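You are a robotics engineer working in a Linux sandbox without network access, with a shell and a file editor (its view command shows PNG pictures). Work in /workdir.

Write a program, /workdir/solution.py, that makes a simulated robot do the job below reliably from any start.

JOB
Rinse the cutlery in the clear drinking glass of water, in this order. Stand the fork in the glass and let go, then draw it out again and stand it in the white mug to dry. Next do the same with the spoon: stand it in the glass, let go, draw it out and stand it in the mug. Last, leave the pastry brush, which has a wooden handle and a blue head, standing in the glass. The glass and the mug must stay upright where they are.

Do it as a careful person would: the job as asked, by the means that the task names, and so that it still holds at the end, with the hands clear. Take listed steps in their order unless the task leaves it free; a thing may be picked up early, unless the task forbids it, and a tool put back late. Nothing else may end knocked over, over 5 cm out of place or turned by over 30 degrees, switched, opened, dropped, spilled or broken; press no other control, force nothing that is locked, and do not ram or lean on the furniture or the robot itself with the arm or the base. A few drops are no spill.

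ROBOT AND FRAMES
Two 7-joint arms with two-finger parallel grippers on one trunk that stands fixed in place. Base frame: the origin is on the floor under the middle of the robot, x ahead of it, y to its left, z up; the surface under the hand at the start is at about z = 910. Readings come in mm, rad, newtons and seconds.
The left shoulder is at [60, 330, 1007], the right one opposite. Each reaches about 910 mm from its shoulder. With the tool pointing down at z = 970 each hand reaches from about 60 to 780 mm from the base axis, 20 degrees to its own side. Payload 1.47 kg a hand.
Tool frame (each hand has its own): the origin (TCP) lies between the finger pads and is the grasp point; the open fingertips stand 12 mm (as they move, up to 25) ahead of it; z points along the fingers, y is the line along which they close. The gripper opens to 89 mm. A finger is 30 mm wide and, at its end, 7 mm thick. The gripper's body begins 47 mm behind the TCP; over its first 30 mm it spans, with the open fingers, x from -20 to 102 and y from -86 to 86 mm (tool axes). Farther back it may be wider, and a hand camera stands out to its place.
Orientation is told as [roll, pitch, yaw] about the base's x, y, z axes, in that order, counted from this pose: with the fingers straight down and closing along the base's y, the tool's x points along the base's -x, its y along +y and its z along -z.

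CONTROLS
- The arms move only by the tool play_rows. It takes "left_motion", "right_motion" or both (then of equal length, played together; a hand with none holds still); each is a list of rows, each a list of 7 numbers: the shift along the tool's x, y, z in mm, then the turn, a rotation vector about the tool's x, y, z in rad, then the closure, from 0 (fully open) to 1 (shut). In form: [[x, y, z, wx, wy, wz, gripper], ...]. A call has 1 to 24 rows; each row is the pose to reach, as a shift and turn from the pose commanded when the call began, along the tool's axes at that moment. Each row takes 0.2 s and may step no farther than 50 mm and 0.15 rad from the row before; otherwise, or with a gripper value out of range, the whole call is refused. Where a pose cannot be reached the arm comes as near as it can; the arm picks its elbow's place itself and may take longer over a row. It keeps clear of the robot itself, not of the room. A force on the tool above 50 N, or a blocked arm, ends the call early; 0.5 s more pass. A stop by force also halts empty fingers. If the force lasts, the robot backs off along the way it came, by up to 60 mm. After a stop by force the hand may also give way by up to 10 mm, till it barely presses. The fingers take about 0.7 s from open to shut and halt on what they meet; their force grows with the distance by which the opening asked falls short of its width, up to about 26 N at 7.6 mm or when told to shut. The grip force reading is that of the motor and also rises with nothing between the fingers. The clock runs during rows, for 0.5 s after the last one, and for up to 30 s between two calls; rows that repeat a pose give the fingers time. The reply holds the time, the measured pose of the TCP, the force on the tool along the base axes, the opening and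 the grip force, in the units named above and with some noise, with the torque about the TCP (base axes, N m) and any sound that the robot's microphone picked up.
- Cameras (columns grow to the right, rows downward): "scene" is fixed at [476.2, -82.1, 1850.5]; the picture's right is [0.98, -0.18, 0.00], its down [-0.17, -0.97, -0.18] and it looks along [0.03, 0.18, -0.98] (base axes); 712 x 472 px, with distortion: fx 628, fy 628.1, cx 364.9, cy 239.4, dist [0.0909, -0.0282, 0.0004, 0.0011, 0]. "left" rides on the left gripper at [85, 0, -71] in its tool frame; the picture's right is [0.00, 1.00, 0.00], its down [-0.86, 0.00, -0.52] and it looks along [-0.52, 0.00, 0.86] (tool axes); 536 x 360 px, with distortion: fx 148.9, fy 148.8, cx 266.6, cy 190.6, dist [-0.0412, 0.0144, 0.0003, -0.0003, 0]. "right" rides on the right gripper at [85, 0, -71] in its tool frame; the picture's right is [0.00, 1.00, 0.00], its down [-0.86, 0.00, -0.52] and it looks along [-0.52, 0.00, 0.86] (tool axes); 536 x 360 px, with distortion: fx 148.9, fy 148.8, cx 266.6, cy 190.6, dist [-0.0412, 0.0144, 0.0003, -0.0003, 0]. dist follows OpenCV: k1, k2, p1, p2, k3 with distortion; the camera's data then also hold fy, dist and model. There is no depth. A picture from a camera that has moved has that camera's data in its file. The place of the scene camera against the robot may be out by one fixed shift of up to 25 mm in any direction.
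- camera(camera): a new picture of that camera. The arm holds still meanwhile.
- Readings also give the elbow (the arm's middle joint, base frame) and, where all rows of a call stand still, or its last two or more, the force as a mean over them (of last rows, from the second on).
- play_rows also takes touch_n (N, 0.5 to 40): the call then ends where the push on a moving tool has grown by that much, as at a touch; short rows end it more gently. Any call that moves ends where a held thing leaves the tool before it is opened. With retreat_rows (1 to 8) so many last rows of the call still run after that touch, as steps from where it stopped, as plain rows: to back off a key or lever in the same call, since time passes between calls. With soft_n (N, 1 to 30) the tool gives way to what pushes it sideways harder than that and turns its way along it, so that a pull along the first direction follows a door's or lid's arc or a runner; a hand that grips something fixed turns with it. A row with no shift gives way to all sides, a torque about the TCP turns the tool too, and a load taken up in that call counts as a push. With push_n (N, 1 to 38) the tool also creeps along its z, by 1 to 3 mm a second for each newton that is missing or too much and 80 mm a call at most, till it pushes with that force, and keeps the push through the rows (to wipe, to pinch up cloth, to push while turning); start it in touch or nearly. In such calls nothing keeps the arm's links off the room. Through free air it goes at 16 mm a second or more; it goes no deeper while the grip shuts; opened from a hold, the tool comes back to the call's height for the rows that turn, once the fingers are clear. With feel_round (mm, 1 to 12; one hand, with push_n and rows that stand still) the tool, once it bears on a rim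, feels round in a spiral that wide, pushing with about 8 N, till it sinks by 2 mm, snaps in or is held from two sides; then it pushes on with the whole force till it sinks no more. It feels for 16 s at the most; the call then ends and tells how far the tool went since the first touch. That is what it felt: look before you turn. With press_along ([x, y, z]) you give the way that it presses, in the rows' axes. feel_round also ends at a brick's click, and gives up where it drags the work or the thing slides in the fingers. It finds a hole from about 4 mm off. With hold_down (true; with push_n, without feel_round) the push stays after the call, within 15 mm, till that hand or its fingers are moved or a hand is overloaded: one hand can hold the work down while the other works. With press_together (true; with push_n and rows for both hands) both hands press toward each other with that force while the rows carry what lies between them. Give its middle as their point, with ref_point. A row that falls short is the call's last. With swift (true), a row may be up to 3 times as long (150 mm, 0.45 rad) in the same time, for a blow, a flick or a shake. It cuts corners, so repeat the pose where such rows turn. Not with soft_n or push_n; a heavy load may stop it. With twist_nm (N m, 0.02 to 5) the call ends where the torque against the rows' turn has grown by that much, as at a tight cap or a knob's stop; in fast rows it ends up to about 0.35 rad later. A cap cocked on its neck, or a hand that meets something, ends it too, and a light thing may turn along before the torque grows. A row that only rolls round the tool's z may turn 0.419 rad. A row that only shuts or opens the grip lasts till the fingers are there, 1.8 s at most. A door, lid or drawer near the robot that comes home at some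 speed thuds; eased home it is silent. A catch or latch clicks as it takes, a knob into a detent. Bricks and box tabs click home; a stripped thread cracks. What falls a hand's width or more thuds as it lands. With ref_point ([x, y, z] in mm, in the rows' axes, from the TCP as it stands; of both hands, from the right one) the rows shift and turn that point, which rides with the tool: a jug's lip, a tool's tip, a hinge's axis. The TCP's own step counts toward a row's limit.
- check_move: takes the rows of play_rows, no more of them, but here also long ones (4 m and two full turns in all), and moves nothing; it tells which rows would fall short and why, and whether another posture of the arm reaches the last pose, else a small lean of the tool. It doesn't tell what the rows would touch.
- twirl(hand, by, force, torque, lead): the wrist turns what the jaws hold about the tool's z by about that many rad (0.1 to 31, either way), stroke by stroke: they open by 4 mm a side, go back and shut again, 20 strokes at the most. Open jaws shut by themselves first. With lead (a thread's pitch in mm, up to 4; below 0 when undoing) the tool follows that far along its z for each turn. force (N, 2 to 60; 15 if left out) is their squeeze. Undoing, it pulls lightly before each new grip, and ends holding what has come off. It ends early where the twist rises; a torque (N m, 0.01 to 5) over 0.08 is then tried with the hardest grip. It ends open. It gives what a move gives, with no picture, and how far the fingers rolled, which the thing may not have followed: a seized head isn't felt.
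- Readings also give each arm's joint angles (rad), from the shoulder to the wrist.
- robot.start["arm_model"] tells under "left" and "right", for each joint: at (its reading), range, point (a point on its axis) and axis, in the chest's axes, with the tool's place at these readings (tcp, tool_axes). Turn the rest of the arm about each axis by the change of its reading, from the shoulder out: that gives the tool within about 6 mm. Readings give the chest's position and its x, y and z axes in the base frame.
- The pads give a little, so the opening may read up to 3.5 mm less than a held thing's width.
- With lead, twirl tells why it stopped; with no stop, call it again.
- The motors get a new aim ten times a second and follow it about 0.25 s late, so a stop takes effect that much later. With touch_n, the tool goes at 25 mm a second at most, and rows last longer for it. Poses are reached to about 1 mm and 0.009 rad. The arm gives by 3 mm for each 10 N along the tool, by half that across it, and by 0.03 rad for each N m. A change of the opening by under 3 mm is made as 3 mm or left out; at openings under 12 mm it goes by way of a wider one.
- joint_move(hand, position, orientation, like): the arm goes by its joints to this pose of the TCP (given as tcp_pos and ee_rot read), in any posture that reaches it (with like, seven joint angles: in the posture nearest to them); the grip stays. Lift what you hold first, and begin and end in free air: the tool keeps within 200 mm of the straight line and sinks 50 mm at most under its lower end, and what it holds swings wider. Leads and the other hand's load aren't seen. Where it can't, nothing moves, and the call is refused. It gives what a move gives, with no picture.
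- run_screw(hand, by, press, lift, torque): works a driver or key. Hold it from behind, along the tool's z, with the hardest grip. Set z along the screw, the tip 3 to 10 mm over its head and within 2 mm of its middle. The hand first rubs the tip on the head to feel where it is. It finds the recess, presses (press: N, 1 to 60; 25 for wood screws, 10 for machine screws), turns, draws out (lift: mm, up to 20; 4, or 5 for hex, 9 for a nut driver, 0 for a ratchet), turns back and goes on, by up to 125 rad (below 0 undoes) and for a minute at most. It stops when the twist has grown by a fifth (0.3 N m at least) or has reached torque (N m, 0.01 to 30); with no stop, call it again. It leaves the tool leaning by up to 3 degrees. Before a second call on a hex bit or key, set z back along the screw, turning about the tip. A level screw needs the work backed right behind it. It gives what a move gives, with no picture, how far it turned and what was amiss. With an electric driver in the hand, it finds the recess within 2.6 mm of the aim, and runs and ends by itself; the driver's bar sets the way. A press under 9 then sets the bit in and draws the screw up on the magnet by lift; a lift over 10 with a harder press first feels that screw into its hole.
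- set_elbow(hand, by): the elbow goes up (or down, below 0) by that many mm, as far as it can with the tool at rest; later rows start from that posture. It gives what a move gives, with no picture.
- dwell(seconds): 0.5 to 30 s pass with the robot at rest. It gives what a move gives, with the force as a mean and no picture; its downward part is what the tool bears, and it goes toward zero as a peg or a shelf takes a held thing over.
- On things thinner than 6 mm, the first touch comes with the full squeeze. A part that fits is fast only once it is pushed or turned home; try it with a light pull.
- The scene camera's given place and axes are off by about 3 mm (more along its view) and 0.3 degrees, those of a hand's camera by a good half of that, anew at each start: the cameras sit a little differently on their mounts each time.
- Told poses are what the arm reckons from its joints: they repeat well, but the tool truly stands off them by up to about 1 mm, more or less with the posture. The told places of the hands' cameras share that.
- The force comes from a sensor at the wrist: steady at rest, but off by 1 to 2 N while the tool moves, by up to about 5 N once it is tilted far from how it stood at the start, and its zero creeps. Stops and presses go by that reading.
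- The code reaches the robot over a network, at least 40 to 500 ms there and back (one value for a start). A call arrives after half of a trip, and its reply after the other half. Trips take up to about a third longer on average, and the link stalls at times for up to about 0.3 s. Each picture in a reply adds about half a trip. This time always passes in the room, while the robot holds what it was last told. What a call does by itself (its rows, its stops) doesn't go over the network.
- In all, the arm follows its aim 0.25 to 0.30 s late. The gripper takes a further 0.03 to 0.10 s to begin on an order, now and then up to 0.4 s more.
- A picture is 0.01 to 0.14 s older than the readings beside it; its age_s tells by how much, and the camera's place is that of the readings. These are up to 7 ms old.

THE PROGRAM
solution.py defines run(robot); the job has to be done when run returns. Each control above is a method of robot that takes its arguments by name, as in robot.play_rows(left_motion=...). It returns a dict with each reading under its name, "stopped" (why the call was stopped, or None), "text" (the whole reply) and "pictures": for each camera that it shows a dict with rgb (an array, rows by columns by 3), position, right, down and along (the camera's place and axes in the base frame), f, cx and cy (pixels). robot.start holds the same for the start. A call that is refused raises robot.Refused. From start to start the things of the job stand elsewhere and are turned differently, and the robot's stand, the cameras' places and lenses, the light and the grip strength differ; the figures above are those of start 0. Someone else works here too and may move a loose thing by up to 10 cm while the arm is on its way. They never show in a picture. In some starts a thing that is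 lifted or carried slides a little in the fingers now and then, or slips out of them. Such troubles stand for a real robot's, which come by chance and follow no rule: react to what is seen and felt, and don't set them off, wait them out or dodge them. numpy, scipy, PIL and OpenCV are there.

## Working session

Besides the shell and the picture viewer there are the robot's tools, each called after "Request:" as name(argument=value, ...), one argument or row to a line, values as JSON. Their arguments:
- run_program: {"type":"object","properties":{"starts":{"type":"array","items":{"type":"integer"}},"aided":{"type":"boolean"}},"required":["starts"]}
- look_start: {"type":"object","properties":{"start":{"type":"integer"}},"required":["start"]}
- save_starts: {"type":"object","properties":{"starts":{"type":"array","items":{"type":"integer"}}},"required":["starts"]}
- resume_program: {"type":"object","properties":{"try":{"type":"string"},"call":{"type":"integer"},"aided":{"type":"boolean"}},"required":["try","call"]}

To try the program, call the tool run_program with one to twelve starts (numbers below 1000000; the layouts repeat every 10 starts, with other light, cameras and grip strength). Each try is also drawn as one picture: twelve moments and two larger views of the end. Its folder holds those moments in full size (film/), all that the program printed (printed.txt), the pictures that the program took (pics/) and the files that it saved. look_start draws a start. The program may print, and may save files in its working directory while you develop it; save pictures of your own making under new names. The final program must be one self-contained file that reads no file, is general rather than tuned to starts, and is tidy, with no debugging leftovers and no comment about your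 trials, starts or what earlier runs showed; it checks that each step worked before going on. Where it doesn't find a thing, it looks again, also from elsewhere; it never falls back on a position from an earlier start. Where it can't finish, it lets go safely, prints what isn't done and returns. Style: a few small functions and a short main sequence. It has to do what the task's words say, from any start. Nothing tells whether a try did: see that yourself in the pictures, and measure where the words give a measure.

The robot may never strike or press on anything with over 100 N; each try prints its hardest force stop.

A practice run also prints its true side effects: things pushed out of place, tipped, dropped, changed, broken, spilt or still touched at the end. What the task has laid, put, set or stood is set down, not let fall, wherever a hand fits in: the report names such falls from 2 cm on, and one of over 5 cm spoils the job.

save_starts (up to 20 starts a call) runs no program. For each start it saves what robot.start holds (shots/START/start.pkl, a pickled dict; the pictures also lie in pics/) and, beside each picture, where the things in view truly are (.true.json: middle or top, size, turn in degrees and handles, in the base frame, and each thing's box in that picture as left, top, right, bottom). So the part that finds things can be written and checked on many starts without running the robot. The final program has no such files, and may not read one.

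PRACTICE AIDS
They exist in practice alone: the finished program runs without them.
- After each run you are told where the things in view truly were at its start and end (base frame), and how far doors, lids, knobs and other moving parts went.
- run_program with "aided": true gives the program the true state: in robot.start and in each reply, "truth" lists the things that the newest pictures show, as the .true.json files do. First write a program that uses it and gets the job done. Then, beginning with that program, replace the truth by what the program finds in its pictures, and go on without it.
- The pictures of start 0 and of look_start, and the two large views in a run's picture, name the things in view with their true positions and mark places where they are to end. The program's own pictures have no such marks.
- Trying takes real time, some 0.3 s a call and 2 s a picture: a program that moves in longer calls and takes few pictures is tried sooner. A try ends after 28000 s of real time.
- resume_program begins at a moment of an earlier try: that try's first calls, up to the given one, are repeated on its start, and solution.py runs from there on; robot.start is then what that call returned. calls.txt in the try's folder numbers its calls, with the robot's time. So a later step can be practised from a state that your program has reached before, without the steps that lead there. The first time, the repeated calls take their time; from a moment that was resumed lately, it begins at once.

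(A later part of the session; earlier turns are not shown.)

```bash
cd /workdir/dev; cat p3_things.py p3b_view.py
```

```text
# ---------------------------------------------------------------- the things

def strokes(line, edge=0, rise=0, warm=0, dark=0, new=0):
    """Rows (start, end, weights) that trace a line, with the weight of each clue that is sought along it."""
    return np.c_[line[:-1], line[1:], np.tile([edge, rise, warm, dark, new], (len(line) - 1, 1))]


class Thing:
    def __init__(self, name, sure):
        self.name = name
        self.sure = sure      # the grade from which a match counts
        self.pose = None      # in the base frame, while no hand holds it
        self.lost = True      # whether it has to be sought
        self.sought = 0       # how many outlooks have been tried for it
        self.ruled_out = []   # places where it was not
        self.vessel = None    # the vessel that it stands in

    @property
    def centre(self):
        return self.pose[:2, 3]


class Utensil(Thing):
    """Own frame: x runs from the handle to the head, z = 0 is the top that it lies on."""

    half_turn = 180

    def __init__(self, name, sure, neck, thickness, stations):
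        super().__init__(name, sure)
        self.neck, self.dropped = neck, False
        stations = np.array(stations, float)
        self.along = np.linspace(stations[0, 0], stations[-1, 0], 60)
        self.half, self.edge, keel = (np.interp(self.along, stations[:, 0], stations[:, k]) for k in (1, 2, 3))
        corners = [self.line(side * self.half, self.edge + face * thickness / 2) for side in (-1, 1) for face in (-1, 1)]
        self.sections = np.stack(corners + [self.line(0, keel - thickness / 2)], 1)
        self.spine = self.line(0, self.edge)
        self.balls = np.c_[self.spine, self.half + 4][np.linspace(2, 57, 11).astype(int)]
        self.marks = None

    def line(self, y, z):
        return np.stack(np.broadcast_arrays(self.along, y, z), 1)

    def at(self, along):
        return np.array([along, 0, np.interp(along, self.along, self.edge)])

    def width(self, along):
        return 2 * np.interp(along, self.along, self.half)

    def balls_at(self, pose):
        return np.c_[place(pose, self.balls[:, :3]), self.balls[:, 3]]

    def outline(self, eye):
        """Strokes of its silhouette and marks, seen from a point of its own frame."""
        across = np.cross(np.gradient(self.spine, axis=0), self.spine - eye)
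        reach = (self.sections * across[:, None]).sum(2)
        one, other = (self.sections[np.arange(60), pick(reach, 1)] for pick in (np.argmin, np.argmax))
        ends = np.linspace(other[0], one[0], 4), np.linspace(one[-1], other[-1], 2 + int(self.half[-1]))
        edges = np.vstack([strokes(line, edge=1, rise=0.5) for line in (one, other[::-1], *ends)])
        edges[edges[:, 0] > 20, 6] = 3
        return np.vstack([edges, self.marks])

    def handle_outline(self, eye):
        outline = self.outline(eye)
        return outline[outline[:, 0] < -10]


class Vessel(Thing):
    """Own frame: on the counter, under its axis."""

    half_turn = 0

    def __init__(self, name, sure, radius, floor, rim, bores, rings):
        super().__init__(name, sure)
        self.radius, self.floor, self.rim, self.bores = radius, COUNTER + floor, COUNTER + rim, bores
        circle = np.exp(2j * np.pi * np.arange(61) / 60)
        self.rings = np.vstack([strokes(np.c_[r * circle.real, r * circle.imag, np.full(61, rim)], **clues)
                                for r, clues in rings.items()])

    def bore(self, z):
        return np.interp(z, (self.floor, self.rim), self.bores)

    def outline(self, eye):
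        return self.rings


def make_utensils():
    """A station is a place along the utensil, its half width, and the heights of its edge and keel."""
    fork = Utensil("fork", 0.43, -5, 2.4, [
        (-97.5, 2, 1.2, 1.2), (-94, 4.5, 1.4, 1.4), (-88, 5, 2, 2), (-50, 4.6, 6, 6), (-10, 3.4, 10, 10),
        (10, 2.8, 11, 11), (18, 3.2, 10, 10), (26, 6.5, 8, 8), (36, 10.8, 4.5, 4.5), (45, 12, 2, 2),
        (53, 12.2, 1.2, 1.2), (65, 12, 3.5, 3.5), (80, 11.6, 10.5, 10.5), (97.5, 11, 21, 21)])
    spoon = Utensil("spoon", 0.43, 5, 2.2, [
        (-94.5, 2, 1.2, 1.2), (-91, 5, 1.5, 1.5), (-85, 5.5, 2.2, 2.2), (-26, 4.4, 11, 11), (10, 3.1, 16, 16),
        (22, 2.7, 17, 17), (31, 2.8, 15, 15), (34, 6, 13.5, 11), (38, 11.5, 12.5, 6.5), (48, 17, 12, 2.5),
        (62, 19.3, 12.5, 1), (78, 15.7, 13.5, 4), (89, 9, 14.5, 9), (94.5, 2, 15, 15)])
    brush = Utensil("pastry brush", 0.6, 0, 9, [
        (-103.5, 3, 5, 5), (-100, 7.5, 5, 5), (-94, 9.2, 5, 5), (-30, 8.6, 5, 5), (5, 10.5, 5, 5), (39, 14, 5, 5),
        (41, 17.5, 5.5, 5.5), (103, 17, 5.5, 5.5)])
    for utensil in (fork, spoon, brush):
        spine = utensil.spine
        beyond = [spine[end] + np.outer(np.arange(B0, B1, 3), way) for end, way in ((0, spine[0] - spine[4]), (-1, spine[-1] - spine[-5])) for way in [way / np.linalg.norm(way)]]
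        marks = [strokes(spine, new=SPINE)] + [strokes(line, new=-BEYOND) for line in beyond]
        if utensil is brush:
            marks += [strokes(spine[:42], warm=2.5), strokes(spine[43:], warm=-5)]
        else:
            marks += [strokes(spine[:38], dark=0.5)]
            marks += [strokes(utensil.line(side * (utensil.half + 8), utensil.edge)[:34], dark=-0.7) for side in (-1, 1)]
            marks += [strokes(spine[end] + np.outer(np.arange(8, 42, 3), (way, 0, 0)), edge=-2, dark=-1.5) for end, way in ((0, -1), (-1, 1))]
        utensil.marks = np.vstack(marks)
    return fork, spoon, brush


def make_vessels():
    glass = Vessel("glass", 0.5, 42, 12, 92, (31, 37), {37: {"rise": -1}, 40.5: {"rise": 1}})
    mug = Vessel("mug", 0.6, 58, 7, 95, (34, 35), {34.5: {"rise": 1}, 39.5: {"edge": 0.6}})
    return glass, mug


def leaning(utensil, vessel, lean, face, margin):
    """Pose on the floor of a vessel at the origin, head toward its +x wall; and the gap left at the rim."""
    pose = turn("YX", 90 - lean, face)
    points = place(pose, utensil.sections.reshape(-1, 3))
    rise = vessel.floor - points[:, 2].min()
    x, y, z = points[points[:, 2] + rise < vessel.rim + 2].T
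    reach = np.sqrt(vessel.bore(z + rise) ** 2 - y ** 2)
    ahead = (reach - x).min() - margin
    return shift(ahead, 0, rise) @ pose, (reach + x + ahead).min()


def resting(utensil, vessel, face, margin=0.0):
    """Pose leant so far that it comes within the margin of the rim."""
    poses = (leaning(utensil, vessel, lean, face, margin) for lean in np.arange(55, 10, -0.5))
    return next(pose for pose, spare in poses if spare > margin)


def way_in(utensil, vessel, lean, face):
    """Poses over the rim, on the floor, and leant to the rim, for a vessel at the origin."""
    spare = leaning(utensil, vessel, lean, face, 0)[1]
    down = leaning(utensil, vessel, lean, face, np.clip(0.3 * spare, 4, 10))[0]
    over = shift(z=vessel.rim - vessel.floor + 28) @ down
    over[0, 3] -= place(over, utensil.spine[-8:]).mean(0)[0]
    return np.array([over, down, shift(z=1) @ resting(utensil, vessel, face, 2.5)])


def stance(pose):
    """The heading of a utensil, and its face: 0 if it is the right side up, else 180."""
    return bearing(pose[:3, 0]), 0 if pose[2, 2] > 0 else 180


# ---------------------------------------------------------------- matching outlines in pictures

def slope_maps(slope, doubt=0.0):
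    """Direction and sense of the edges that stand out from the grain and from the doubt."""
    power = (np.abs(slope) ** 2).mean(2)
    power += doubt + 20 * np.quantile(power, 0.3) + 1
    edge, rise = (slope ** 2).mean(2) / power, slope.mean(2) / np.sqrt(power)
    return np.dstack([edge.real, edge.imag, rise.real, rise.imag])


class View:
    """A picture as maps: edge direction (2), brightness slope (2), warm colour, darkness, and being in sight."""

    def __init__(self, picture, arms):
        self.lens, self.clues = picture, (1, 1, 1, 1, 0)
        self.eye = np.array(picture["position"], float)
        self.frame = np.eye(4)
        self.frame[:3] = np.array([picture[axis] for axis in ("right", "down", "along")]) @ shift(*-self.eye)[:3]
        rgb = cv2.GaussianBlur(picture["rgb"].astype(np.float32), (0, 0), 0.7)
        self.grey = rgb.mean(2) + 8
        self.slope = cv2.Scharr(rgb, -1, 1, 0) + 1j * cv2.Scharr(rgb, -1, 0, 1)
        warm = np.log((rgb[..., 0] + 8) / (rgb[..., 2] + 8))
        warm = np.tanh((warm - np.median(warm)) / 0.4)
        around = cv2.medianBlur(np.uint8(rgb.mean(2)), 61) + 8.0
        dark = np.tanh(np.log(around / self.grey) / 0.25).clip(-0.3)
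        maps = np.dstack([slope_maps(self.slope), warm, dark, np.ones_like(dark)])
        self.maps = {0: np.float32(maps * self.past(arms)[..., None])}

    def past(self, balls):
        """Mask of the pixels that look past the balls."""
        row, column = np.indices(self.grey.shape)[:, 1::4, 1::4]
        rays = np.dstack([column - self.lens["cx"], row - self.lens["cy"], np.full(row.shape, self.lens["f"])])
        centres = place(self.frame, balls[:, :3])
        grazing = (centres ** 2).sum(1) - balls[:, 3] ** 2
        ahead = rays / np.linalg.norm(rays, axis=2, keepdims=True) @ centres[grazing > 0].T
        return cv2.resize(np.float32((ahead < np.sqrt(grazing[grazing > 0])).all(2)), self.grey.shape[::-1])

    def since(self, before):
        """This view with only what was not there in an earlier one from the same place; change takes the place of darkness."""
        gain = np.median(self.grey / before.grey)
        old = (np.abs(gain * before.slope) ** 2).mean(2)
        change = self.grey - gain * before.grey
        change = (change - cv2.medianBlur(np.uint8(np.clip(2 * change + 128.5, 0, 255)), 21) / 2 + 64) ** 2
        maps = self.maps[0].copy()
        maps[..., :4] = slope_maps(self.slope - gain * before.slope, old)
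        maps[..., 5] = change / (change + old / 1000 + 20 * (np.median(change) + 1))
        maps[..., :6] *= maps[..., 6:]
        view = copy.copy(self)
        view.maps, view.clues = {0: maps}, (1, 0, 1, 0, 1)
        return view

    def pixels(self, poses, points):
        """Where the points of each pose show, as column + 1j * row."""
        x, y, z = np.moveaxis(place(np.float32(self.frame @ poses), np.float32(points)), -1, 0)
        k1, k2, p1, p2, k3, f, fy, cx, cy = map(float, [*self.lens["dist"], *map(self.lens.get, ("f", "fy", "cx", "cy"))])
        x, y = (np.clip(v / np.maximum(z, 1), -3, 3) for v in (x, y))
        r = np.minimum(x * x + y * y, 6)
        bulge = 1 + r * (k1 + r * (k2 + r * k3)) + 2 * (p1 * y + p2 * x)
        return cx + f * (x * bulge + p2 * r) + 1j * (cy + fy * (y * bulge + p1 * r))

    def match(self, outline, poses, blur):
        """Summed evidence for the outline at each pose, blurred by so many mm, and the most that there could be."""
        depth = place(self.frame @ poses[len(poses) // 2], outline[:, :3])[:, 2].mean()
        blur = round(2 * blur * self.lens["f"] / max(depth, 100)) / 2
        if blur not in self.maps:
            self.maps[blur] = cv2.GaussianBlur(self.maps[0], (0, 0), blur)
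        start, end = self.pixels(poses, outline[:, :3]), self.pixels(poses, outline[:, 3:6])
        middle, length = np.complex64(start + end) / 2, np.abs(end - start) + 1e-6
        normal = 1j * (end - start) / length
        seen = cv2.remap(self.maps[blur], middle.real.copy(), middle.imag.copy(), cv2.INTER_LINEAR)
        clues = (seen[..., 0] * (normal ** 2).real + seen[..., 1] * (normal ** 2).imag,
                 seen[..., 2] * normal.real + seen[..., 3] * normal.imag, seen[..., 4], seen[..., 5], seen[..., 5])
        length, weights = np.minimum(length, 2.5), np.float32(outline[:, 6:])
        found = sum((length * clue) @ weight for clue, weight in zip(clues, weights.T))
        return found, (length * (HID + (1 - HID) * seen[..., 6]) + 0.05) @ np.abs(weights).sum(1)


def grade(outline_from, views, poses, blur, stride=1):
    """For each pose, the share of the possible evidence that the views hold."""
    sums = 0
    for view in views:
        outline = outline_from(place(inverse(poses[len(poses) // 2]), view.eye[None])[0])[::stride] * np.r_[np.ones(6), view.clues]
        outline = outline[outline[:, 6:].any(1)]
        parts = np.array_split(poses, 1 + len(poses) // 4000)
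        sums = sums + np.hstack([view.match(outline, part, blur) for part in parts])
    return sums[0] / sums[1]


def search(outline_from, views, posed, spans, steps, pull=0.0, seeds=5):
    """Fits (grade, pose), best first, among posed(*values); the values keep within their spans, pulled toward zero."""
    def judge(values, blur, stride=1):
        far = (values / np.maximum(spans, steps)) ** 2
        return grade(outline_from, views, posed(*values.T), blur, stride) - pull * far.sum(1) - (far > 1.5).any(1)

    steps, random = np.array(steps, float), np.random.default_rng(0)
    grid = np.meshgrid(*(np.arange(-(span // step), span // step + 1) * step for span, step in zip(spans, steps)))
    grid = np.stack(grid, -1).reshape(-1, len(steps))
    coarse, fits = judge(grid, 3, 3), []
    for _ in range(seeds):
        best = grid[coarse.argmax()]
        coarse[(np.abs(grid - best) < 2.5 * steps).all(1)] = -9
        for size, blur in ((1, 2), (0.6, 1.2), (0.4, 0.7), (0.25, 0), (0.15, 0), (0.1, 0)):
            tries = best + size * steps * random.normal(size=(151, len(steps)))
            tries[75] = best
            fine = judge(tries, blur)
            best = tries[fine.argmax()]
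        fits.append((fine.max(), posed(*best[:, None])[0]))
    return sorted(fits, key=lambda fit: -fit[0])
```

```bash
cd /workdir/dev; cat p4_arm.py p5_see.py
```

```text
# ---------------------------------------------------------------- keeping clear

FAR = 9000
ROOM = {"counter": ((230, -FAR, 0), (FAR, FAR, COUNTER)),
        "cupboards": ((520, -FAR, 1420), (FAR, FAR, FAR)),
        "cupboard light": ((600, -FAR, 1398), (FAR, FAR, FAR)),
        "tap": ((640, 370, 0), (FAR, FAR, 1270)),
        "kettle": ((570, -FAR, 0), (FAR, -175, 1160)),
        "side wall": ((-FAR, -FAR, 0), (FAR, -518, FAR)),
        "head": ((-FAR, -90, 0), (60, 90, FAR))}


def clearance(balls, vessels, others, touching=False):
    """Least gap of each posture's balls to the room, the vessels and other balls; touching lets slim parts meet the counter."""
    centres = np.float32(balls[..., :3])
    gaps = np.full(centres.shape[:-1], np.inf, np.float32)
    for name, (low, high) in ROOM.items():
        out = np.maximum(np.float32(low) - centres, centres - np.float32(high))
        away = np.linalg.norm(np.maximum(out, 0), axis=-1) + np.minimum(out.max(-1), 0)
        gaps = np.minimum(gaps, away + 50 * (balls[..., 3] < 24) if touching and name == "counter" else away)
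    for vessel in vessels:
        side = np.linalg.norm(centres[..., :2] - vessel.centre, axis=-1) - vessel.radius
        above = centres[..., 2] - vessel.rim
        away = np.hypot(np.maximum(side, 0), np.maximum(above, 0)) + np.minimum(np.maximum(side, above), 0)
        gaps = np.minimum(gaps, away)
    others = np.float32(others)
    squares = (centres ** 2).sum(-1)[..., None] + (others[:, :3] ** 2).sum(-1) - 2 * centres @ others[:, :3].T
    gaps = np.minimum(gaps, (np.sqrt(np.maximum(squares, 0)) - others[:, 3]).min(-1))
    return (gaps - balls[..., 3]).min(-1)


# ---------------------------------------------------------------- one arm

JOINT_STEP = np.array([0.35, 0.28, 0.35, 0.35, 0.6, 0.5, 0.9])
CARRYING_SPACE = (460, -60, 0), (800, 130, 1080)


class Arm(Chain):
    def __init__(self, cell, side):
        super().__init__(cell.state["arm_model"][side], cell.state["chest position"])
        self.cell, self.side, self.outward = cell, side, 1 if side == "left" else -1
        self.opening = 89.0   # as last asked for
        self.parked = False
        self.load = None      # the utensil in the fingers
        self.hold = None      # its pose in the tool frame
        self.fumbles = 0      # setbacks since it was taken

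    def read(self, name):
        return np.array(self.cell.state[f"{self.side}_{name}"], float)

    @property
    def q(self):
        return self.read("joint angles")

    @property
    def tcp(self):
        return shift(*self.read("tcp_pos")) @ turn("xyz", *np.degrees(self.read("ee_rot"))) @ TOOL_DOWN

    @property
    def other(self):
        return self.cell.right if self.side == "left" else self.cell.left

    def hand(self):
        return hand_balls(float(self.read("gripper_width")))

    def riding(self):
        return np.vstack([self.hand(), self.load.balls_at(self.hold)]) if self.load else self.hand()

    def body(self):
        """Balls that cover the arm as it stands, without its load."""
        hand = self.hand()
        return np.vstack([self.balls(self.q, hand[:0]), np.c_[place(self.tcp, hand[:, :3]), hand[:, 3]]])

    def around(self):
        """Balls that cover the utensils and the other arm with its load."""
        return np.vstack([self.cell.loose_balls(), self.other.balls(self.other.q, self.other.riding())])

    def rate(self, ways, at_tool, others, touching=False):
        """Cost of each way (a row of tool poses), infinite unless it can be followed clear of all; and its postures."""
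        costs, chosen = np.full(len(ways), np.inf), np.zeros((len(ways), 3 * ways.shape[1] - 2, 7))
        for swivel in (0.0, 0.5, -0.5):
            postures, fine = self.follow(ways, swivel)
            slack = np.minimum(postures - self.low, self.high - postures).min((1, 2))
            usable = np.flatnonzero(fine & (slack > 0.12))
            q = postures[usable]
            room = clearance(self.balls(q, at_tool), self.cell.placed_vessels(), others, touching).min(1)
            cost = (np.where(room < 3, np.inf, (shortfall(room, 30) / 10) ** 2) + 8 * shortfall(slack[usable], 0.45)
                    + 10 * shortfall(q[..., 3].min(1), 0.8) + 10 * shortfall(np.abs(q[..., 5]).min(1), 0.3)
                    + 2 * np.abs(np.diff(q, axis=1)).sum(1).max(1) + 0.4 * np.linalg.norm(q[:, 0] - self.q, axis=1) + abs(swivel))
            better = cost < costs[usable]
            costs[usable[better]], chosen[usable[better]] = cost[better], q[better]
        return costs, chosen

    def go(self, ways, dislike, at_tool, others, touching=False):
        """Travel to the start of the best way that can be reached; tells its number and postures."""
        costs, postures = self.rate(np.array(ways), at_tool, others, touching)
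        costs += dislike + self.cell.setbacks * self.cell.random.random(len(costs))
        for _ in range(6):
            best = costs.argmin()
            if np.isinf(costs[best]):
                break
            if self.travel(postures[best, 0]):
                return best, postures[best]
            if self.other.load or self.other.parked:
                costs[np.abs(postures[:, 0] - postures[best, 0]).max(1) < 0.4] = np.inf
            else:
                self.other.park()
        raise Trouble(f"the {self.side} arm has no clear way")

    def park(self):
        if not self.parked:
            ways = [[aimed((310, self.outward * 330, 1190), -self.outward * heading, 25)] for heading in (30, 45)]
            self.go(ways, [0, 1], self.riding(), self.cell.loose_balls())
            self.parked = True

    def travel(self, goal):
        """Go through free air to a posture; tells whether it got there."""
        for _ in range(3):
            corners = self.route(goal)
            if corners is None:
                return False
            if all(self.swing(q) for a, b in zip(corners, corners[1:])
                   for q in np.linspace(a, b, 2 + int(np.max(np.abs(b - a) / JOINT_STEP)))[1:]):
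                return True
        return False

    def swing(self, q):
        """One short move by the joints; tells whether the arm took that posture."""
        pose = self.pose(q)
        angles = Rotation.from_matrix((pose @ TOOL_DOWN)[:3, :3]).as_euler("xyz")
        try:
            self.call("joint_move", hand=self.side, position=pose[:3, 3].tolist(), orientation=angles.tolist(), like=q.tolist())
        except self.cell.robot.Refused:
            return False
        return np.abs(self.q - q).max() < 0.45

    def route(self, goal):
        """Corner postures of a clear joint path to the goal, or None."""
        others, riding, vessels = self.around(), self.riding(), self.cell.placed_vessels()
        ends = clearance(self.balls(np.array([self.q, goal]), riding), vessels, others)
        if ends[1] < 3:
            return None
        ramp = 3 * np.arange(-1, 32)
        wanted = np.minimum(30, np.minimum(ends[0] + ramp, ends[1] + ramp[::-1]))

        def judge(corners):
            steps = np.linspace(corners[:, :-1], corners[:, 1:], 11, axis=2).reshape(len(corners), -1, 7)
            balls = self.balls(steps, riding)
            room = clearance(balls, vessels, others)
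            lack = shortfall(room, wanted)
            cost = np.linalg.norm(np.diff(corners, axis=1), axis=2).sum(1) + lack.max(1) / 2 + lack.mean(1)
            if self.load:
                carried = balls[:, :, -6, :3]
                cost += np.linalg.norm(carried - np.clip(carried, *CARRYING_SPACE), axis=2).mean(1) / 15
            best = cost.argmin()
            return corners[best], lack[best].max(), room[best].min()

        corners, lack, room = judge(np.linspace(self.q, goal, 4)[None])
        if lack < 1 and (not self.load or np.abs(goal - self.q).max() < 0.5):
            return corners[[0, -1]]
        for attempt in range(20):
            variants = np.repeat(corners[None], 50, 0)
            variants[1:, 1:3] = np.clip(self.jostled(corners[1:3], 49), self.low + 0.15, self.high - 0.15)
            corners, lack, room = judge(variants)
            if lack < 3 and attempt >= 3:
                break
        return corners if room >= min(8, ends.min() - 3) else None

    def jostled(self, postures, count):
        """Random variants of a pair of postures, some joints turned and the tool shifted."""
        random = self.cell.random

        def noise(size, spread):
            shared, own = random.normal(size=(count, 1, size)), random.normal(size=(count, 2, size))
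            return spread * random.random((count, 1, 1)) ** 2 * (shared + 0.7 * own)

        q = (postures + noise(7, 0.5)).reshape(-1, 7)
        goals = self.pose(q)
        goals[:, :3, 3] = (self.pose(postures)[:, :3, 3] + noise(3, 120)).reshape(-1, 3)
        return self.solve(goals, q, 3)[0].reshape(count, 2, 7)

    def move(self, *poses, step=15.0, touch=None):
        """Go straight through the poses; with touch (N), tell whether it met something."""
        path = [self.tcp]
        for pose in poses:
            start = path[-1]
            length, angle = gap(start, pose)
            count = int(max(length, 150 * angle) / step) + 1
            path += [between(start, pose, (k + 1) / count) for k in range(count)]
        for k in range(1, len(path), 24):
            steps = inverse(self.tcp) @ np.array(path[k:k + 24])
            if self.rows(np.c_[steps[:, :3, 3], rotation_vector(steps)], **({"touch_n": touch} if touch else {})):
                return True
        if gap(self.tcp, path[-1])[0] > 6:
            raise Trouble(f"the {self.side} arm fell short")
        return False

    def grip(self, opening):
        self.opening = opening
        self.rows(np.zeros((3, 6)))
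        return float(self.read("gripper_width"))

    def rows(self, steps, **options):
        closure = np.full(len(steps), 1 - self.opening / 89)
        return self.call("play_rows", **{f"{self.side}_motion": np.c_[steps, closure].tolist()}, **options)

    def call(self, control, **arguments):
        """Run a control; tells whether it ended at a touch."""
        self.cell.state = getattr(self.cell.robot, control)(**arguments)
        self.parked = False
        for arm in (self, self.other):
            if arm.load and arm.read("gripper_width") < 0.8:
                raise Trouble(f"the {arm.lose().name} slipped out")
        stopped = self.cell.state["stopped"]
        if stopped and "as much as was asked" not in stopped:
            raise Trouble(stopped)
        return bool(stopped)

    def take(self, utensil, pose):
        """Shut the fingers on the utensil, which stands at that pose and which they centre."""
        hold = inverse(self.tcp) @ pose
        if not 1.5 < self.grip(0) < utensil.width(inverse(hold)[0, 3]) + 10:
            raise Trouble(f"the {self.side} hand missed the {utensil.name}")
        self.hold = shift(hold[0, 3], 0, hold[2, 3]) @ turn("YX", -np.degrees(np.arctan2(hold[2, 0], hold[0, 0])), 0 if hold[1, 1] > 0 else 180)
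        self.load, self.fumbles = utensil, 0
        utensil.pose, utensil.vessel, utensil.sought, utensil.ruled_out = None, None, 0, []

    def let_go(self, opening):
        utensil, self.load = self.load, None
        self.grip(opening)
        return utensil

    def lose(self):
        """Note that the utensil has fallen, perhaps into the vessel under its head."""
        utensil, self.load = self.load, None
        pose = self.tcp @ self.hold
        utensil.lost = utensil.dropped = True
        for vessel in self.cell.placed_vessels():
            if np.linalg.norm(place(pose, utensil.spine)[-8, :2] - vessel.centre) < 45:
                set_standing(utensil, vessel, *stance(pose))
        return utensil


# ---------------------------------------------------------------- finding things

OUTLOOKS = ("scene", None), ("left", (720, 80)), ("right", (470, -30)), ("left", (470, 160)), ("right", (700, -70))
WORK_MIDDLE, WORK_SPAN = (580, 30), 330


class Cell:
    """The robot and what it knows of the things around it."""

    def __init__(self, robot):
        self.robot, self.state = robot, robot.start
        self.random, self.setbacks = np.random.default_rng(0), 0
        self.arms = self.left, self.right = Arm(self, "left"), Arm(self, "right")
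        self.utensils = self.fork, self.spoon, self.brush = make_utensils()
        self.vessels = self.glass, self.mug = make_vessels()

    def placed_vessels(self):
        return [vessel for vessel in self.vessels if vessel.pose is not None]

    def standing_in(self, vessel):
        return [utensil for utensil in self.utensils if utensil.vessel is vessel]

    def loose_balls(self, but=None):
        placed = [utensil for utensil in self.utensils if utensil.pose is not None and utensil is not but]
        return np.vstack([utensil.balls_at(utensil.pose) for utensil in placed] + [(0, 0, 0, 1)])

    def look(self, camera):
        picture = self.robot.camera(camera=camera)["pictures"][camera]
        return View(picture, np.vstack([arm.body() for arm in self.arms]))


def fits_on_counter(thing, views, centre, span, seeds):
    def posed(x, y, heading):
        return shifts(centre[0] + x, centre[1] + y, COUNTER) @ turns("Z", heading)
    return search(thing.outline, views, posed, (span, span, thing.half_turn), (7, 7, 6), seeds=seeds)


def find(cell, thing, views, span):
    """Look for a thing on the counter within a span of where it was; tells whether it was found."""
    rivals = [other for other in (cell.vessels if thing in cell.vessels else cell.utensils) if other is not thing]
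    centre = WORK_MIDDLE if span == WORK_SPAN else thing.centre

    def trust(fit):
        expected, refuted = (any(np.linalg.norm(fit[1][:2, 3] - spot) < 30 for spot in spots)
                             for spots in ([] if thing.lost else [centre], thing.ruled_out))
        return fit[0] * (1.15 if expected else 0.8 if refuted else 1)

    for mark, pose in sorted(fits_on_counter(thing, views, centre, span, 3 + span // 25), key=trust, reverse=True):
        if trust((mark, pose)) < thing.sure:
            break
        if all(fits_on_counter(rival, views, pose[:2, 3], 15, 3)[0][0] < mark for rival in rivals):
            thing.pose, thing.lost, thing.vessel = pose, False, None
            for utensil in cell.standing_in(thing):
                set_standing(utensil, thing, *stance(utensil.pose))
            return True
    return False


def rule_out(thing, why):
    thing.lost = True
    thing.ruled_out.append(thing.centre)
    raise Trouble(f"the {thing.name} is {why}")


def refind(cell, thing, views):
    """Look for a thing that someone may have moved; tells how far it is from where it was."""
    was = thing.centre
    if not find(cell, thing, views, 125):
        rule_out(thing, "not where it was")
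    return np.linalg.norm(thing.centre - was)


def set_standing(utensil, vessel, heading, face):
    utensil.vessel = vessel
    utensil.pose = shift(*vessel.centre) @ turn("Z", heading) @ resting(utensil, vessel, face)


def fit_standing(utensil, vessel, views, heading, face, span):
    """Grade and heading of the best match for the handle over the vessel's rim."""
    rest = resting(utensil, vessel, face)
    foot = rest @ shift(*utensil.spine[-1])

    def posed(swing, tilt):
        return shift(*vessel.centre) @ turns("Z", heading + swing) @ foot @ turns("Y", tilt) @ inverse(foot) @ rest

    mark, pose = search(utensil.handle_outline, views, posed, (span, 4), (3, 2), pull=0.02)[0]
    return mark, stance(pose)[0]


def see_hold(arm, view):
    """Correct the pose of the held utensil, which may have slid or swivelled between the pads."""
    utensil, tool, fits = arm.load, arm.tcp, []
    flipped = [arm.hold @ shift(z=utensil.edge.max()) @ turn("X", 180)] if utensil.dropped else []
    for hold in [arm.hold] + flipped:
        pads = tool @ shift(*-hold[:3, 3]) @ hold

        def posed(along, across, swivel):
            return pads @ shifts(along, 0, across) @ turns("Y", swivel) @ inverse(pads) @ tool @ hold

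        fits += search(utensil.outline, [view], posed, (65, 12, 40), (5, 4, 2), pull=0.1)
    mark, pose = max(fits, key=lambda fit: fit[0])
    if mark < 0.28 and arm.fumbles < 3:
        raise Trouble(f"the {utensil.name} does not show well in the {arm.side} hand")
    arm.hold, utensil.dropped = inverse(tool) @ pose, False


def lookout(target, heading, distance, rise):
    """Tool pose whose camera sees the target, clear of its own fingers, from that far and that many degrees above."""
    return aimed(target, heading, 90 - rise) @ shift(z=-distance) @ turn("Y", 18) @ shift(-85, 0, 71)


def outlook(cell, camera, spot, distance=400):
    """A view of the counter from the scene camera, or from a hand over a spot."""
    for arm in cell.arms:
        if arm.side != camera:
            arm.park()
    if spot is not None:
        arm = getattr(cell, camera)
        headings = -arm.outward * np.arange(-45, 91, 15).repeat(2)
        ways = [[lookout((*spot, COUNTER + 40), heading, distance, rise)] for heading, rise in zip(headings, itertools.cycle((55, 70)))]
        arm.go(ways, abs(headings + 45 * arm.outward) / 30, arm.riding(), cell.loose_balls())
    return cell.look(camera)


def seek_in(cell, utensil, vessel):
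    """Look from two sides for the utensil in a vessel; tells whether it stands there."""
    views = [outlook(cell, arm.side, vessel.centre, 330) for arm in cell.arms]
    refind(cell, vessel, views)
    heading, face = stance(utensil.pose) if utensil.vessel else (0, 0)
    mark, heading = fit_standing(utensil, vessel, views, heading, face, 180)
    taken = [stance(other.pose)[0] for other in cell.standing_in(vessel) if other is not utensil]
    utensil.lost = mark < 0.38 or any(np.cos(np.radians(heading - other)) > 0.95 for other in taken)
    utensil.vessel = None
    if not utensil.lost:
        set_standing(utensil, vessel, heading, face)
    return not utensil.lost


def seek(cell, thing):
    """Look for a thing from one outlook after the other, and for a utensil in the vessels too."""
    if thing.vessel and seek_in(cell, thing, thing.vessel):
        return
    for _ in OUTLOOKS:
        thing.sought += 1
        if find(cell, thing, [outlook(cell, *OUTLOOKS[(thing.sought - 1) % len(OUTLOOKS)])], WORK_SPAN):
            return
    if thing in cell.vessels or not any(seek_in(cell, thing, vessel) for vessel in cell.vessels):
        raise Trouble(f"the {thing.name} is not to be seen")


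def show(arm, pose, postures, target):
    """Have the other hand look from the side while this one carries its utensil to a pose; tells the view."""
    cell, helper = arm.cell, arm.other
    facing = bearing((pose @ arm.hold)[:3, 0])
    ways, dislike = [], []
    for heading, distance, rise in itertools.product(range(-135, 136, 15), (200, 250, 310, 380), (22, 35, 48)):
        ways.append([lookout(target, heading, distance, rise)])
        dislike.append(distance / 50 + 16 * (abs(np.cos(np.radians(heading - facing))) - 0.4) ** 2 + abs(rise - 35) / 15)
    busy = arm.balls(postures[::3], np.vstack([hand_balls(45), arm.load.balls_at(arm.hold)])).reshape(-1, 4)
    helper.go(ways, dislike, helper.hand(), np.vstack([cell.loose_balls(), busy]))
    before = cell.look(helper.side)
    arm.move(pose)
    view = cell.look(helper.side)
    see_hold(arm, view.since(before))
    return view
```

```bash
cd /workdir/dev; cat p6_job.py p9_dev.py
```

```text
# ---------------------------------------------------------------- from and to the counter

def picking_ways(utensil):
    """Ways down to grips with the fingertips on the counter astride the utensil, and how little each is liked."""
    ways, dislike = [], []
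    for along, pitch, roll, camera in itertools.product((0, -12, 10, -30, -70), (0, -10, 10, -20, 20), (0, -8, 8), (0, 180)):
        grip = utensil.pose @ shift(utensil.neck + along) @ turn("YXZ", pitch, roll, camera) @ TOOL_DOWN @ shift(z=-17)
        tips = place(grip, np.array([(x, y, 25.0) for x in (-15, 15) for y in (-20, 20)]))
        grip = shift(z=COUNTER - tips[:, 2].min()) @ grip
        ways.append([shift(z=25) @ grip @ shift(z=-95), shift(z=25) @ grip, grip, shift(z=110) @ grip])
        dislike.append(abs(along) / 6 + (pitch / 12) ** 2 + abs(roll) / 5)
    return np.array(ways), dislike


def pick(cell, utensil):
    """Take the utensil by its neck, with the right hand if that reaches it."""
    opening, others = utensil.width(utensil.neck) + 26, cell.loose_balls(utensil)
    ways = picking_ways(utensil)[0]
    able = [arm for arm in (cell.right, cell.left) if np.isfinite(arm.rate(ways, hand_balls(opening), others, True)[0]).any()]
    arm = able[0] if able else rule_out(utensil, "out of reach")
    arm.other.park()
    arm.grip(opening)
    for _ in range(5):
        best = arm.go(*picking_ways(utensil), hand_balls(opening), others, True)[0]
        view = cell.look(arm.side)
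        for vessel in cell.vessels:
            find(cell, vessel, [view], 28)
        was = utensil.pose
        if refind(cell, utensil, [view]) < 10 and gap(was, utensil.pose)[1] < 0.1:
            break
    _, near, grip, lifted = picking_ways(utensil)[0][best]
    if (arm.move(near, shift(z=10) @ grip, step=5, touch=6)
            or not arm.move(shift(z=-6) @ grip, step=0.8, touch=3) or arm.tcp[2, 3] > grip[2, 3] + 7):
        raise Trouble(f"the fingers did not come down on the counter beside the {utensil.name}")
    arm.take(utensil, utensil.pose)
    arm.move(lifted)


def lay_down(arm):
    """Set the held utensil down on a free part of the counter."""
    cell, riding = arm.cell, arm.riding()
    ways, dislike = [], []
    for x, y, heading, slope, face in itertools.product((450, 510), (-40, 30, 100), range(0, 360, 45), (0, 20, 40), (0, 180)):
        tool = shift(x, y) @ turn("ZYX", heading, slope, face) @ inverse(arm.hold)
        tool = shift(z=COUNTER - (place(tool, riding[:, :3])[:, 2] - riding[:, 3]).min()) @ tool
        ways.append([shift(z=100) @ tool, tool, shift(z=20) @ tool @ shift(z=-70)])
        dislike.append(((tool @ arm.hold)[2, 3] - COUNTER) / 4 + slope / 4 + face / 40)
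    arm.other.park()
    _, down, away = ways[arm.go(ways, dislike, riding, cell.loose_balls(), True)[0]]
    arm.move(shift(z=15) @ down, step=5, touch=5) or arm.move(shift(z=-25) @ down, step=1, touch=3)
    pose = arm.tcp @ arm.hold
    utensil = arm.let_go(36)
    utensil.pose = shift(*pose[:2, 3], COUNTER) @ turn("Z", stance(pose)[0])
    arm.move(away)


# ---------------------------------------------------------------- from hand to hand

def handle_grip(utensil, face, slant=35):
    """Tool pose, in the utensil's frame, that takes the end of the handle from behind and below."""
    return shift(*utensil.at(utensil.along[0] + 19)) @ turn("XYZ", face, 90 - slant, 180) @ shift(z=-4)


def taking_way(grip):
    return [grip @ shift(z=-75), grip, shift(z=40) @ grip]


def hand_over(giver, taker):
    cell, utensil = giver.cell, giver.load
    face = 0 if giver.hold[2, 2] < 0 else 180
    offers, dislike = [], []
    for x, y, z, heading, slope in itertools.product((440, 490, 540), (-20, 40, 100), (1030, 1070, 1120, 1170), (-60, -80, -100), (40, 55)):
        offers.append(shift(x, y, z) @ turn("ZYX", heading, slope, face))
        dislike.append(abs(x - 490) / 40 + abs(y - 40) / 60 + (z - 1030) / 50)
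    taking = np.array([taking_way(offer @ handle_grip(utensil, face)) for offer in offers])
    dislike += taker.rate(taking, hand_balls(45), cell.loose_balls())[0]
    giving = [[tool @ shift(z=-65), tool] for tool in offers @ inverse(giver.hold)]
    best, postures = giver.go(giving, dislike, giver.riding(), cell.loose_balls())
    taker.grip(45)
    show(giver, giving[best][1], postures, place(offers[best], utensil.spine)[25])

    pose, face, slants = giver.tcp @ giver.hold, 0 if giver.hold[2, 2] < 0 else 180, np.array([35, 27, 43])
    taking = [taking_way(pose @ handle_grip(utensil, face, slant)) for slant in slants]
    others = np.vstack([cell.loose_balls(), giver.body()])
    _, grip, lifted = taking[taker.go([way[:2] for way in taking], abs(slants - 35) / 2, hand_balls(45), others)[0]]
    taker.move(grip)
    taker.take(utensil, pose)
    giver.let_go(40)
    giver.move(giver.tcp @ shift(z=-65))
    taker.move(lifted)


# ---------------------------------------------------------------- into and out of a vessel

LEANS = np.array([15, 21, 27])


def standing_ways(arm, vessel, paths):
    """Tool ways for paths of the utensil into the vessel: from beside it, in, and away again."""
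    over, down, rest = np.moveaxis(shift(*vessel.centre) @ paths, -3, 0)
    beside = over.copy()
    beside[..., :2, 3] -= 45 * over[..., :2, 0] / np.linalg.norm(over[..., :2, 0], axis=-1, keepdims=True)
    tools = np.stack([beside, over, down, rest], -3) @ inverse(arm.hold)
    return np.concatenate([tools, tools[..., 3:, :, :] @ shift(z=-70)], -3)


def hover(arm, vessel):
    """Hold the utensil over the vessel and see both; tells the path in and the view."""
    cell, utensil = arm.cell, arm.load
    liked = -20 if vessel is cell.glass else 20 if utensil is cell.fork else -65
    paths, dislike = [], []
    for lean, face in itertools.product(LEANS, (0, 180)):
        path = way_in(utensil, vessel, lean, face)
        camera_below = (path[1] @ inverse(arm.hold))[2, 0] < 0
        for heading in range(-120, 91, 10):
            paths.append(turn("Z", heading) @ path)
            dislike.append(abs(lean - 18) / 6 + 3 * camera_below + abs(heading - liked) / 20)
    ways = standing_ways(arm, vessel, np.array(paths))
    best, postures = arm.go(ways, dislike, hand_balls(36), cell.loose_balls())
    was = arm.hold
    view = show(arm, ways[best, 1], postures, (*vessel.centre, vessel.rim + 60))
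    if refind(cell, vessel, [view, cell.look(arm.side)]) > 25:
        raise Trouble(f"the {vessel.name} stands elsewhere")
    if gap(*(hold @ shift(*utensil.spine[-1]) for hold in (was, arm.hold)))[0] > 25:
        raise Trouble(f"the {utensil.name} has slid in the fingers")
    return paths[best], view


def stand(arm, vessel):
    """Lower the utensil to the floor of the vessel, lean it to the rim and let go."""
    cell, utensil = arm.cell, arm.load
    path, before = hover(arm, vessel)
    way = standing_ways(arm, vessel, path)[1:]
    if np.isinf(arm.rate(way[None], hand_balls(36), arm.around())[0][0]):
        raise Trouble(f"the way into the {vessel.name} is not clear")
    over, down = way[:2]
    arm.move(over, step=10)
    touched = (arm.move(shift(z=18) @ down, step=5, touch=5) or arm.move(shift(z=-16) @ down, step=0.8, touch=2.5))
    rise = arm.tcp[2, 3] - down[2, 3]
    if not touched or rise > 30:
        raise Trouble(f"the {utensil.name} did not come down on the floor of the {vessel.name}")
    if refind(cell, vessel, [cell.look(side.side) for side in cell.arms]) > 15:
        raise Trouble(f"the {vessel.name} stands elsewhere")
    arm.hold = arm.hold @ shift(x=rise / -path[1][2, 0])
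    down, rest, away = standing_ways(arm, vessel, path)[2:]
    arm.move(shift(z=1.5) @ down, rest, step=6)
    set_standing(utensil, vessel, *stance(path[2]))
    arm.let_go(36)
    arm.move(away)
    view = cell.look(arm.other.side)
    utensil.lost = (refind(cell, vessel, [view, cell.look(arm.side)]) > 15
                    or fit_standing(utensil, vessel, [view.since(before)], *stance(path[2]), 20)[0] < 0.33)
    if utensil.lost:
        raise Trouble(f"the {utensil.name} does not show in the {vessel.name}")


def draw_out(arm, utensil):
    cell, vessel, pose = arm.cell, utensil.vessel, utensil.pose
    heading, face = stance(pose)
    grip = handle_grip(utensil, face)
    paths = [shift(*vessel.centre) @ turn("Z", heading) @ way_in(utensil, vessel, lean, face) @ grip for lean in LEANS]
    ways = [[pose @ grip @ shift(z=-70), pose @ grip, shift(z=8) @ down, over] for over, down, _ in paths]
    others = np.vstack([cell.loose_balls(utensil), arm.other.body()])
    _, grip, upright, over = ways[arm.go(ways, abs(LEANS - 20) / 6, hand_balls(45), others)[0]]
    arm.grip(45)
    arm.move(grip, step=12)
    utensil.lost = True
    arm.take(utensil, pose)
    utensil.lost = False
    arm.move(upright, over, step=10)


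# ---------------------------------------------------------------- the job

def withdraw(arm):
    """Get a hand out of close quarters after a step has gone wrong."""
    cell = arm.cell
    if arm.load:
        lack = COUNTER + 125 - place(arm.tcp @ arm.hold, arm.load.spine)[:, 2].min()
        if lack > 10 and clearance(arm.balls(arm.q, arm.riding())[-11:], cell.placed_vessels(), cell.loose_balls()) < 10:
            arm.move(shift(z=lack) @ arm.tcp, step=10)
    elif arm.opening == 0 or clearance(arm.body()[11:], cell.placed_vessels(), arm.around()) < 15 and not arm.parked:
        arm.grip(max(arm.opening, 36))
        arm.move(arm.tcp @ shift(z=-75))


def next_step(cell, utensil, vessel):
    left, right = cell.arms
    missing = [thing for thing in (*cell.vessels, utensil) if thing.lost]
    if missing:
        seek(cell, missing[0])
    elif left.load and inverse(left.hold)[0, 3] < -50:
        stand(left, vessel)
    elif left.load or right.load and right.fumbles >= 3:
        lay_down(left if left.load else right)
    elif right.load:
        hand_over(right, left)
    elif utensil.vessel:
        draw_out(left, utensil)
    else:
        pick(cell, utensil)


def attempt(cell, step, *arguments):
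    """Run a step; tells whether it worked."""
    try:
        step(*arguments)
    except (Trouble, cell.robot.Refused) as trouble:
        print(trouble)
        return False
    return True


def bring(cell, utensil, vessel):
    """Step on, from whatever has happened, till the utensil is seen standing in the vessel; tells whether it is."""
    cell.setbacks = 0
    while utensil.lost or utensil.vessel is not vessel:
        if cell.setbacks > 10:
            return False
        if not attempt(cell, next_step, cell, utensil, vessel):
            cell.setbacks += 1
            for arm in cell.arms:
                arm.fumbles += 1
                attempt(cell, withdraw, arm)
    return True


def clear_hands(cell):
    for arm in (cell.right, cell.left):
        if arm.load:
            attempt(cell, lay_down, arm)
        attempt(cell, arm.park)


def run(robot):
    cell = Cell(robot)
    steps = [(cell.fork, cell.glass), (cell.fork, cell.mug),
             (cell.spoon, cell.glass), (cell.spoon, cell.mug),
             (cell.brush, cell.glass)]
    for thing in (*cell.vessels, *cell.utensils):
        attempt(cell, seek, cell, thing)
    while steps and bring(cell, *steps[0]):
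        steps.pop(0)
    clear_hands(cell)
    for utensil, vessel in steps:
        print(f"not done: {utensil.name} into {vessel.name}")


# ================= development wrapper: only logs =================
import pickle, time, traceback
LOG, TEXT, TRUTH, CTX = [], [], {}, {}
USE_TRUTH = False
def say(*a): TEXT.append(' '.join(str(x) for x in a))
def true_pose(o, near):
    c = [shift(*o['centre']) @ turn('ZYX', o['yaw'], s * t, r) @ shift(z=-o['size'][2] / 2) for s in (1, -1) for t, r in ((o['tilt'], 0), (180 - o['tilt'], 180))]
    return min(c, key=lambda p: gap(p, near)[1])
def truth_of(thing):
    if isinstance(thing, Vessel):
        n = {'glass': 'tumbler', 'mug': 'mug'}[thing.name]
        if n + '_top' in TRUTH: return np.array(TRUTH[n + '_top']['top'][:2])
        return np.array(TRUTH[n]['centre'][:2]) if n == 'tumbler' and n in TRUTH else None
    return TRUTH.get(thing.name)
def _look(cell, camera):
    r = cell.robot.camera(camera=camera)
    t = {o['name'] + ('_top' if 'top' in o else ''): o for o in r.get('truth', [])}
    TRUTH.update(t)
    arms = np.vstack([arm.body() for arm in cell.arms])
    v = View(r['pictures'][camera], arms); v.n = len(LOG)
    LOG.append(dict(camera=camera, picture=r['pictures'][camera], arms=arms, truth=dict(TRUTH), fresh=list(t), step=CTX.get('step'), calls=[]))
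    return v
Cell.look = _look
_since = View.since
def since(s, b):
    v = _since(s, b); v.before = b.n; return v
View.since = since
_search = search
def search(*a, **k):
    f = _search(*a, **k); CTX.setdefault('fits', []).append(f); return f
_find = find
def find(cell, thing, views, span):
    CTX['fits'] = []; was, lost = thing.pose, thing.lost; t0 = time.process_time()
    ok = _find(cell, thing, views, span); tr = truth_of(thing); e = ''
    if tr is not None and ok:
        e = (thing.centre - tr).round(0) if isinstance(thing, Vessel) else (((thing.centre - tr['centre'][:2]) @ thing.pose[:2, :2]).round(0), round((bearing(thing.pose[:3, 0]) - tr['yaw'] + 180) % 360 - 180))
    LOG[views[0].n]['calls'].append(('find', thing.name, [v.n for v in views], span, was, lost))
    say('    find', thing.name, [v.n for v in views], span, ok, 'grade %.2f' % CTX['fits'][0][0][0], 'rivals', [round(float(f[0][0]), 2) for f in CTX['fits'][1:]], thing.centre.round(0) if ok else '', 'err', e, 'cpu %.1f' % (time.process_time() - t0))
    return ok
_see_hold = see_hold
def see_hold(arm, view):
    CTX['fits'] = []; u, was = arm.load, arm.hold
    LOG[view.n]['calls'].append(('hold', u.name, view.before, arm.side, arm.tcp, was))
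    try: _see_hold(arm, view)
    finally:
        ends = u.spine[[5, -1]]; P = arm.tcp @ arm.hold; tr = truth_of(u); e = ''
        if tr:
            T = true_pose(tr, P); e = 'err %s prior err %s' % tuple(((place(X, ends) - place(T, ends)) @ T[:3, :3]).round(0).tolist() for X in (P, arm.tcp @ was))
            if USE_TRUTH:
                H = inverse(arm.tcp) @ T; arm.hold = shift(H[0, 3], 0, H[2, 3]) @ turn("YX", -np.degrees(np.arctan2(H[2, 0], H[0, 0])), 0 if H[1, 1] > 0 else 180)
        d = place(inverse(P), view.eye[None])[0]
        say('    hold', arm.side, u.name, view.n, 'grade %.2f' % CTX['fits'][0][0][0], 'eye', d.round(0), 'change', ((place(arm.hold, ends) - place(was, ends)) @ was[:3, :3]).round(0)[:, [0, 2]].tolist(), e)
_fit_standing = fit_standing
def fit_standing(u, vessel, views, heading, face, span):
    LOG[views[0].n]['calls'].append(('standing', u.name, getattr(views[0], 'before', None), vessel.name, vessel.centre, u.pose, span, [v.n for v in views]))
    r = _fit_standing(u, vessel, views, heading, face, span); tr = truth_of(u); e = ''
    if tr and u.pose is not None:
        T = true_pose(tr, u.pose); e = ((place(u.pose, u.spine[[5]]) - place(T, u.spine[[5]])) @ T[:3, :3]).round(0), round(stance(T)[0])
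    say('    standing', u.name, views[0].n, span, 'grade %.2f' % r[0], 'heading %.0f -> %.0f' % (heading, r[1]), 'err', e)
    return r
def traced(f):
    def g(*a):
        cell = a[0] if isinstance(a[0], Cell) else a[0].cell; CTX['step'] = f.__name__
        say(f.__name__, [getattr(x, 'name', getattr(x, 'side', '')) for x in a], 'call', CTX['n'], 't %.0f' % cell.state['clock'])
        try: return f(*a)
        except Trouble as t:
            say('  TROUBLE', t, 'call', CTX['n']); raise
    return g
pick, lay_down, hand_over, stand, draw_out, seek = map(traced, (pick, lay_down, hand_over, stand, draw_out, seek))
_rate = Arm.rate
def rate(s, *a):
    r = _rate(s, *a); CTX['cost'] = r[0].copy(); return r
Arm.rate = rate
_go = Arm.go
def go(s, ways, *a):
    t0, n0 = time.process_time(), CTX['n']; b, q = _go(s, ways, *a)
    say('    go', s.side, b, 'of', len(ways), np.array(ways)[b][0][:3, 3].round(0), 'q', q[0].round(1), 'calls', CTX['n'] - n0, 'cpu %.1f' % (time.process_time() - t0)); return b, q
Arm.go = go
_route = Arm.route
def route(s, goal):
    r = _route(s, goal)
    if r is None: say('    NO ROUTE', s.side)
    return r
Arm.route = route
_swing = Arm.swing
def swing(s, q):
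    r = _swing(s, q)
    if not r or np.abs(s.q - q).max() > 0.25: say('    SWING FAILED' if not r else '    SWING OFF', s.side, q.round(2), s.q.round(2))
    return r
Arm.swing = swing
_move = Arm.move
def move(s, *p, **k):
    r = _move(s, *p, **k)
    if r: say('    touch', s.side, k, 'left', (s.tcp[:3, 3] - p[-1][:3, 3]).round(1), s.read('force'))
    return r
Arm.move = move
_take = Arm.take
def take(s, u, pose):
    try: _take(s, u, pose)
    finally: say('    take', s.side, s.read('gripper_width'), s.read('force'))
Arm.take = take
class Counting:
    def __init__(s, robot): s.robot, s.start, s.Refused = robot, robot.start, robot.Refused
    def __getattr__(s, name):
        def f(**k):
            CTX['n'] += 1; return getattr(s.robot, name)(**k)
        return f
_run = run
def run(robot):
    CTX['n'] = 0; np.set_printoptions(suppress=True)
    try: _run(Counting(robot))
    except Exception: print(traceback.format_exc())
    say('END calls', CTX['n'], 'cpu %.0f' % time.process_time())
    open('debug.txt', 'w').write('\n'.join(TEXT) + '\n')
    for l in LOG: l['picture'] = dict(l['picture'])
    pickle.dump(LOG, open('log.pkl', 'wb'))
```

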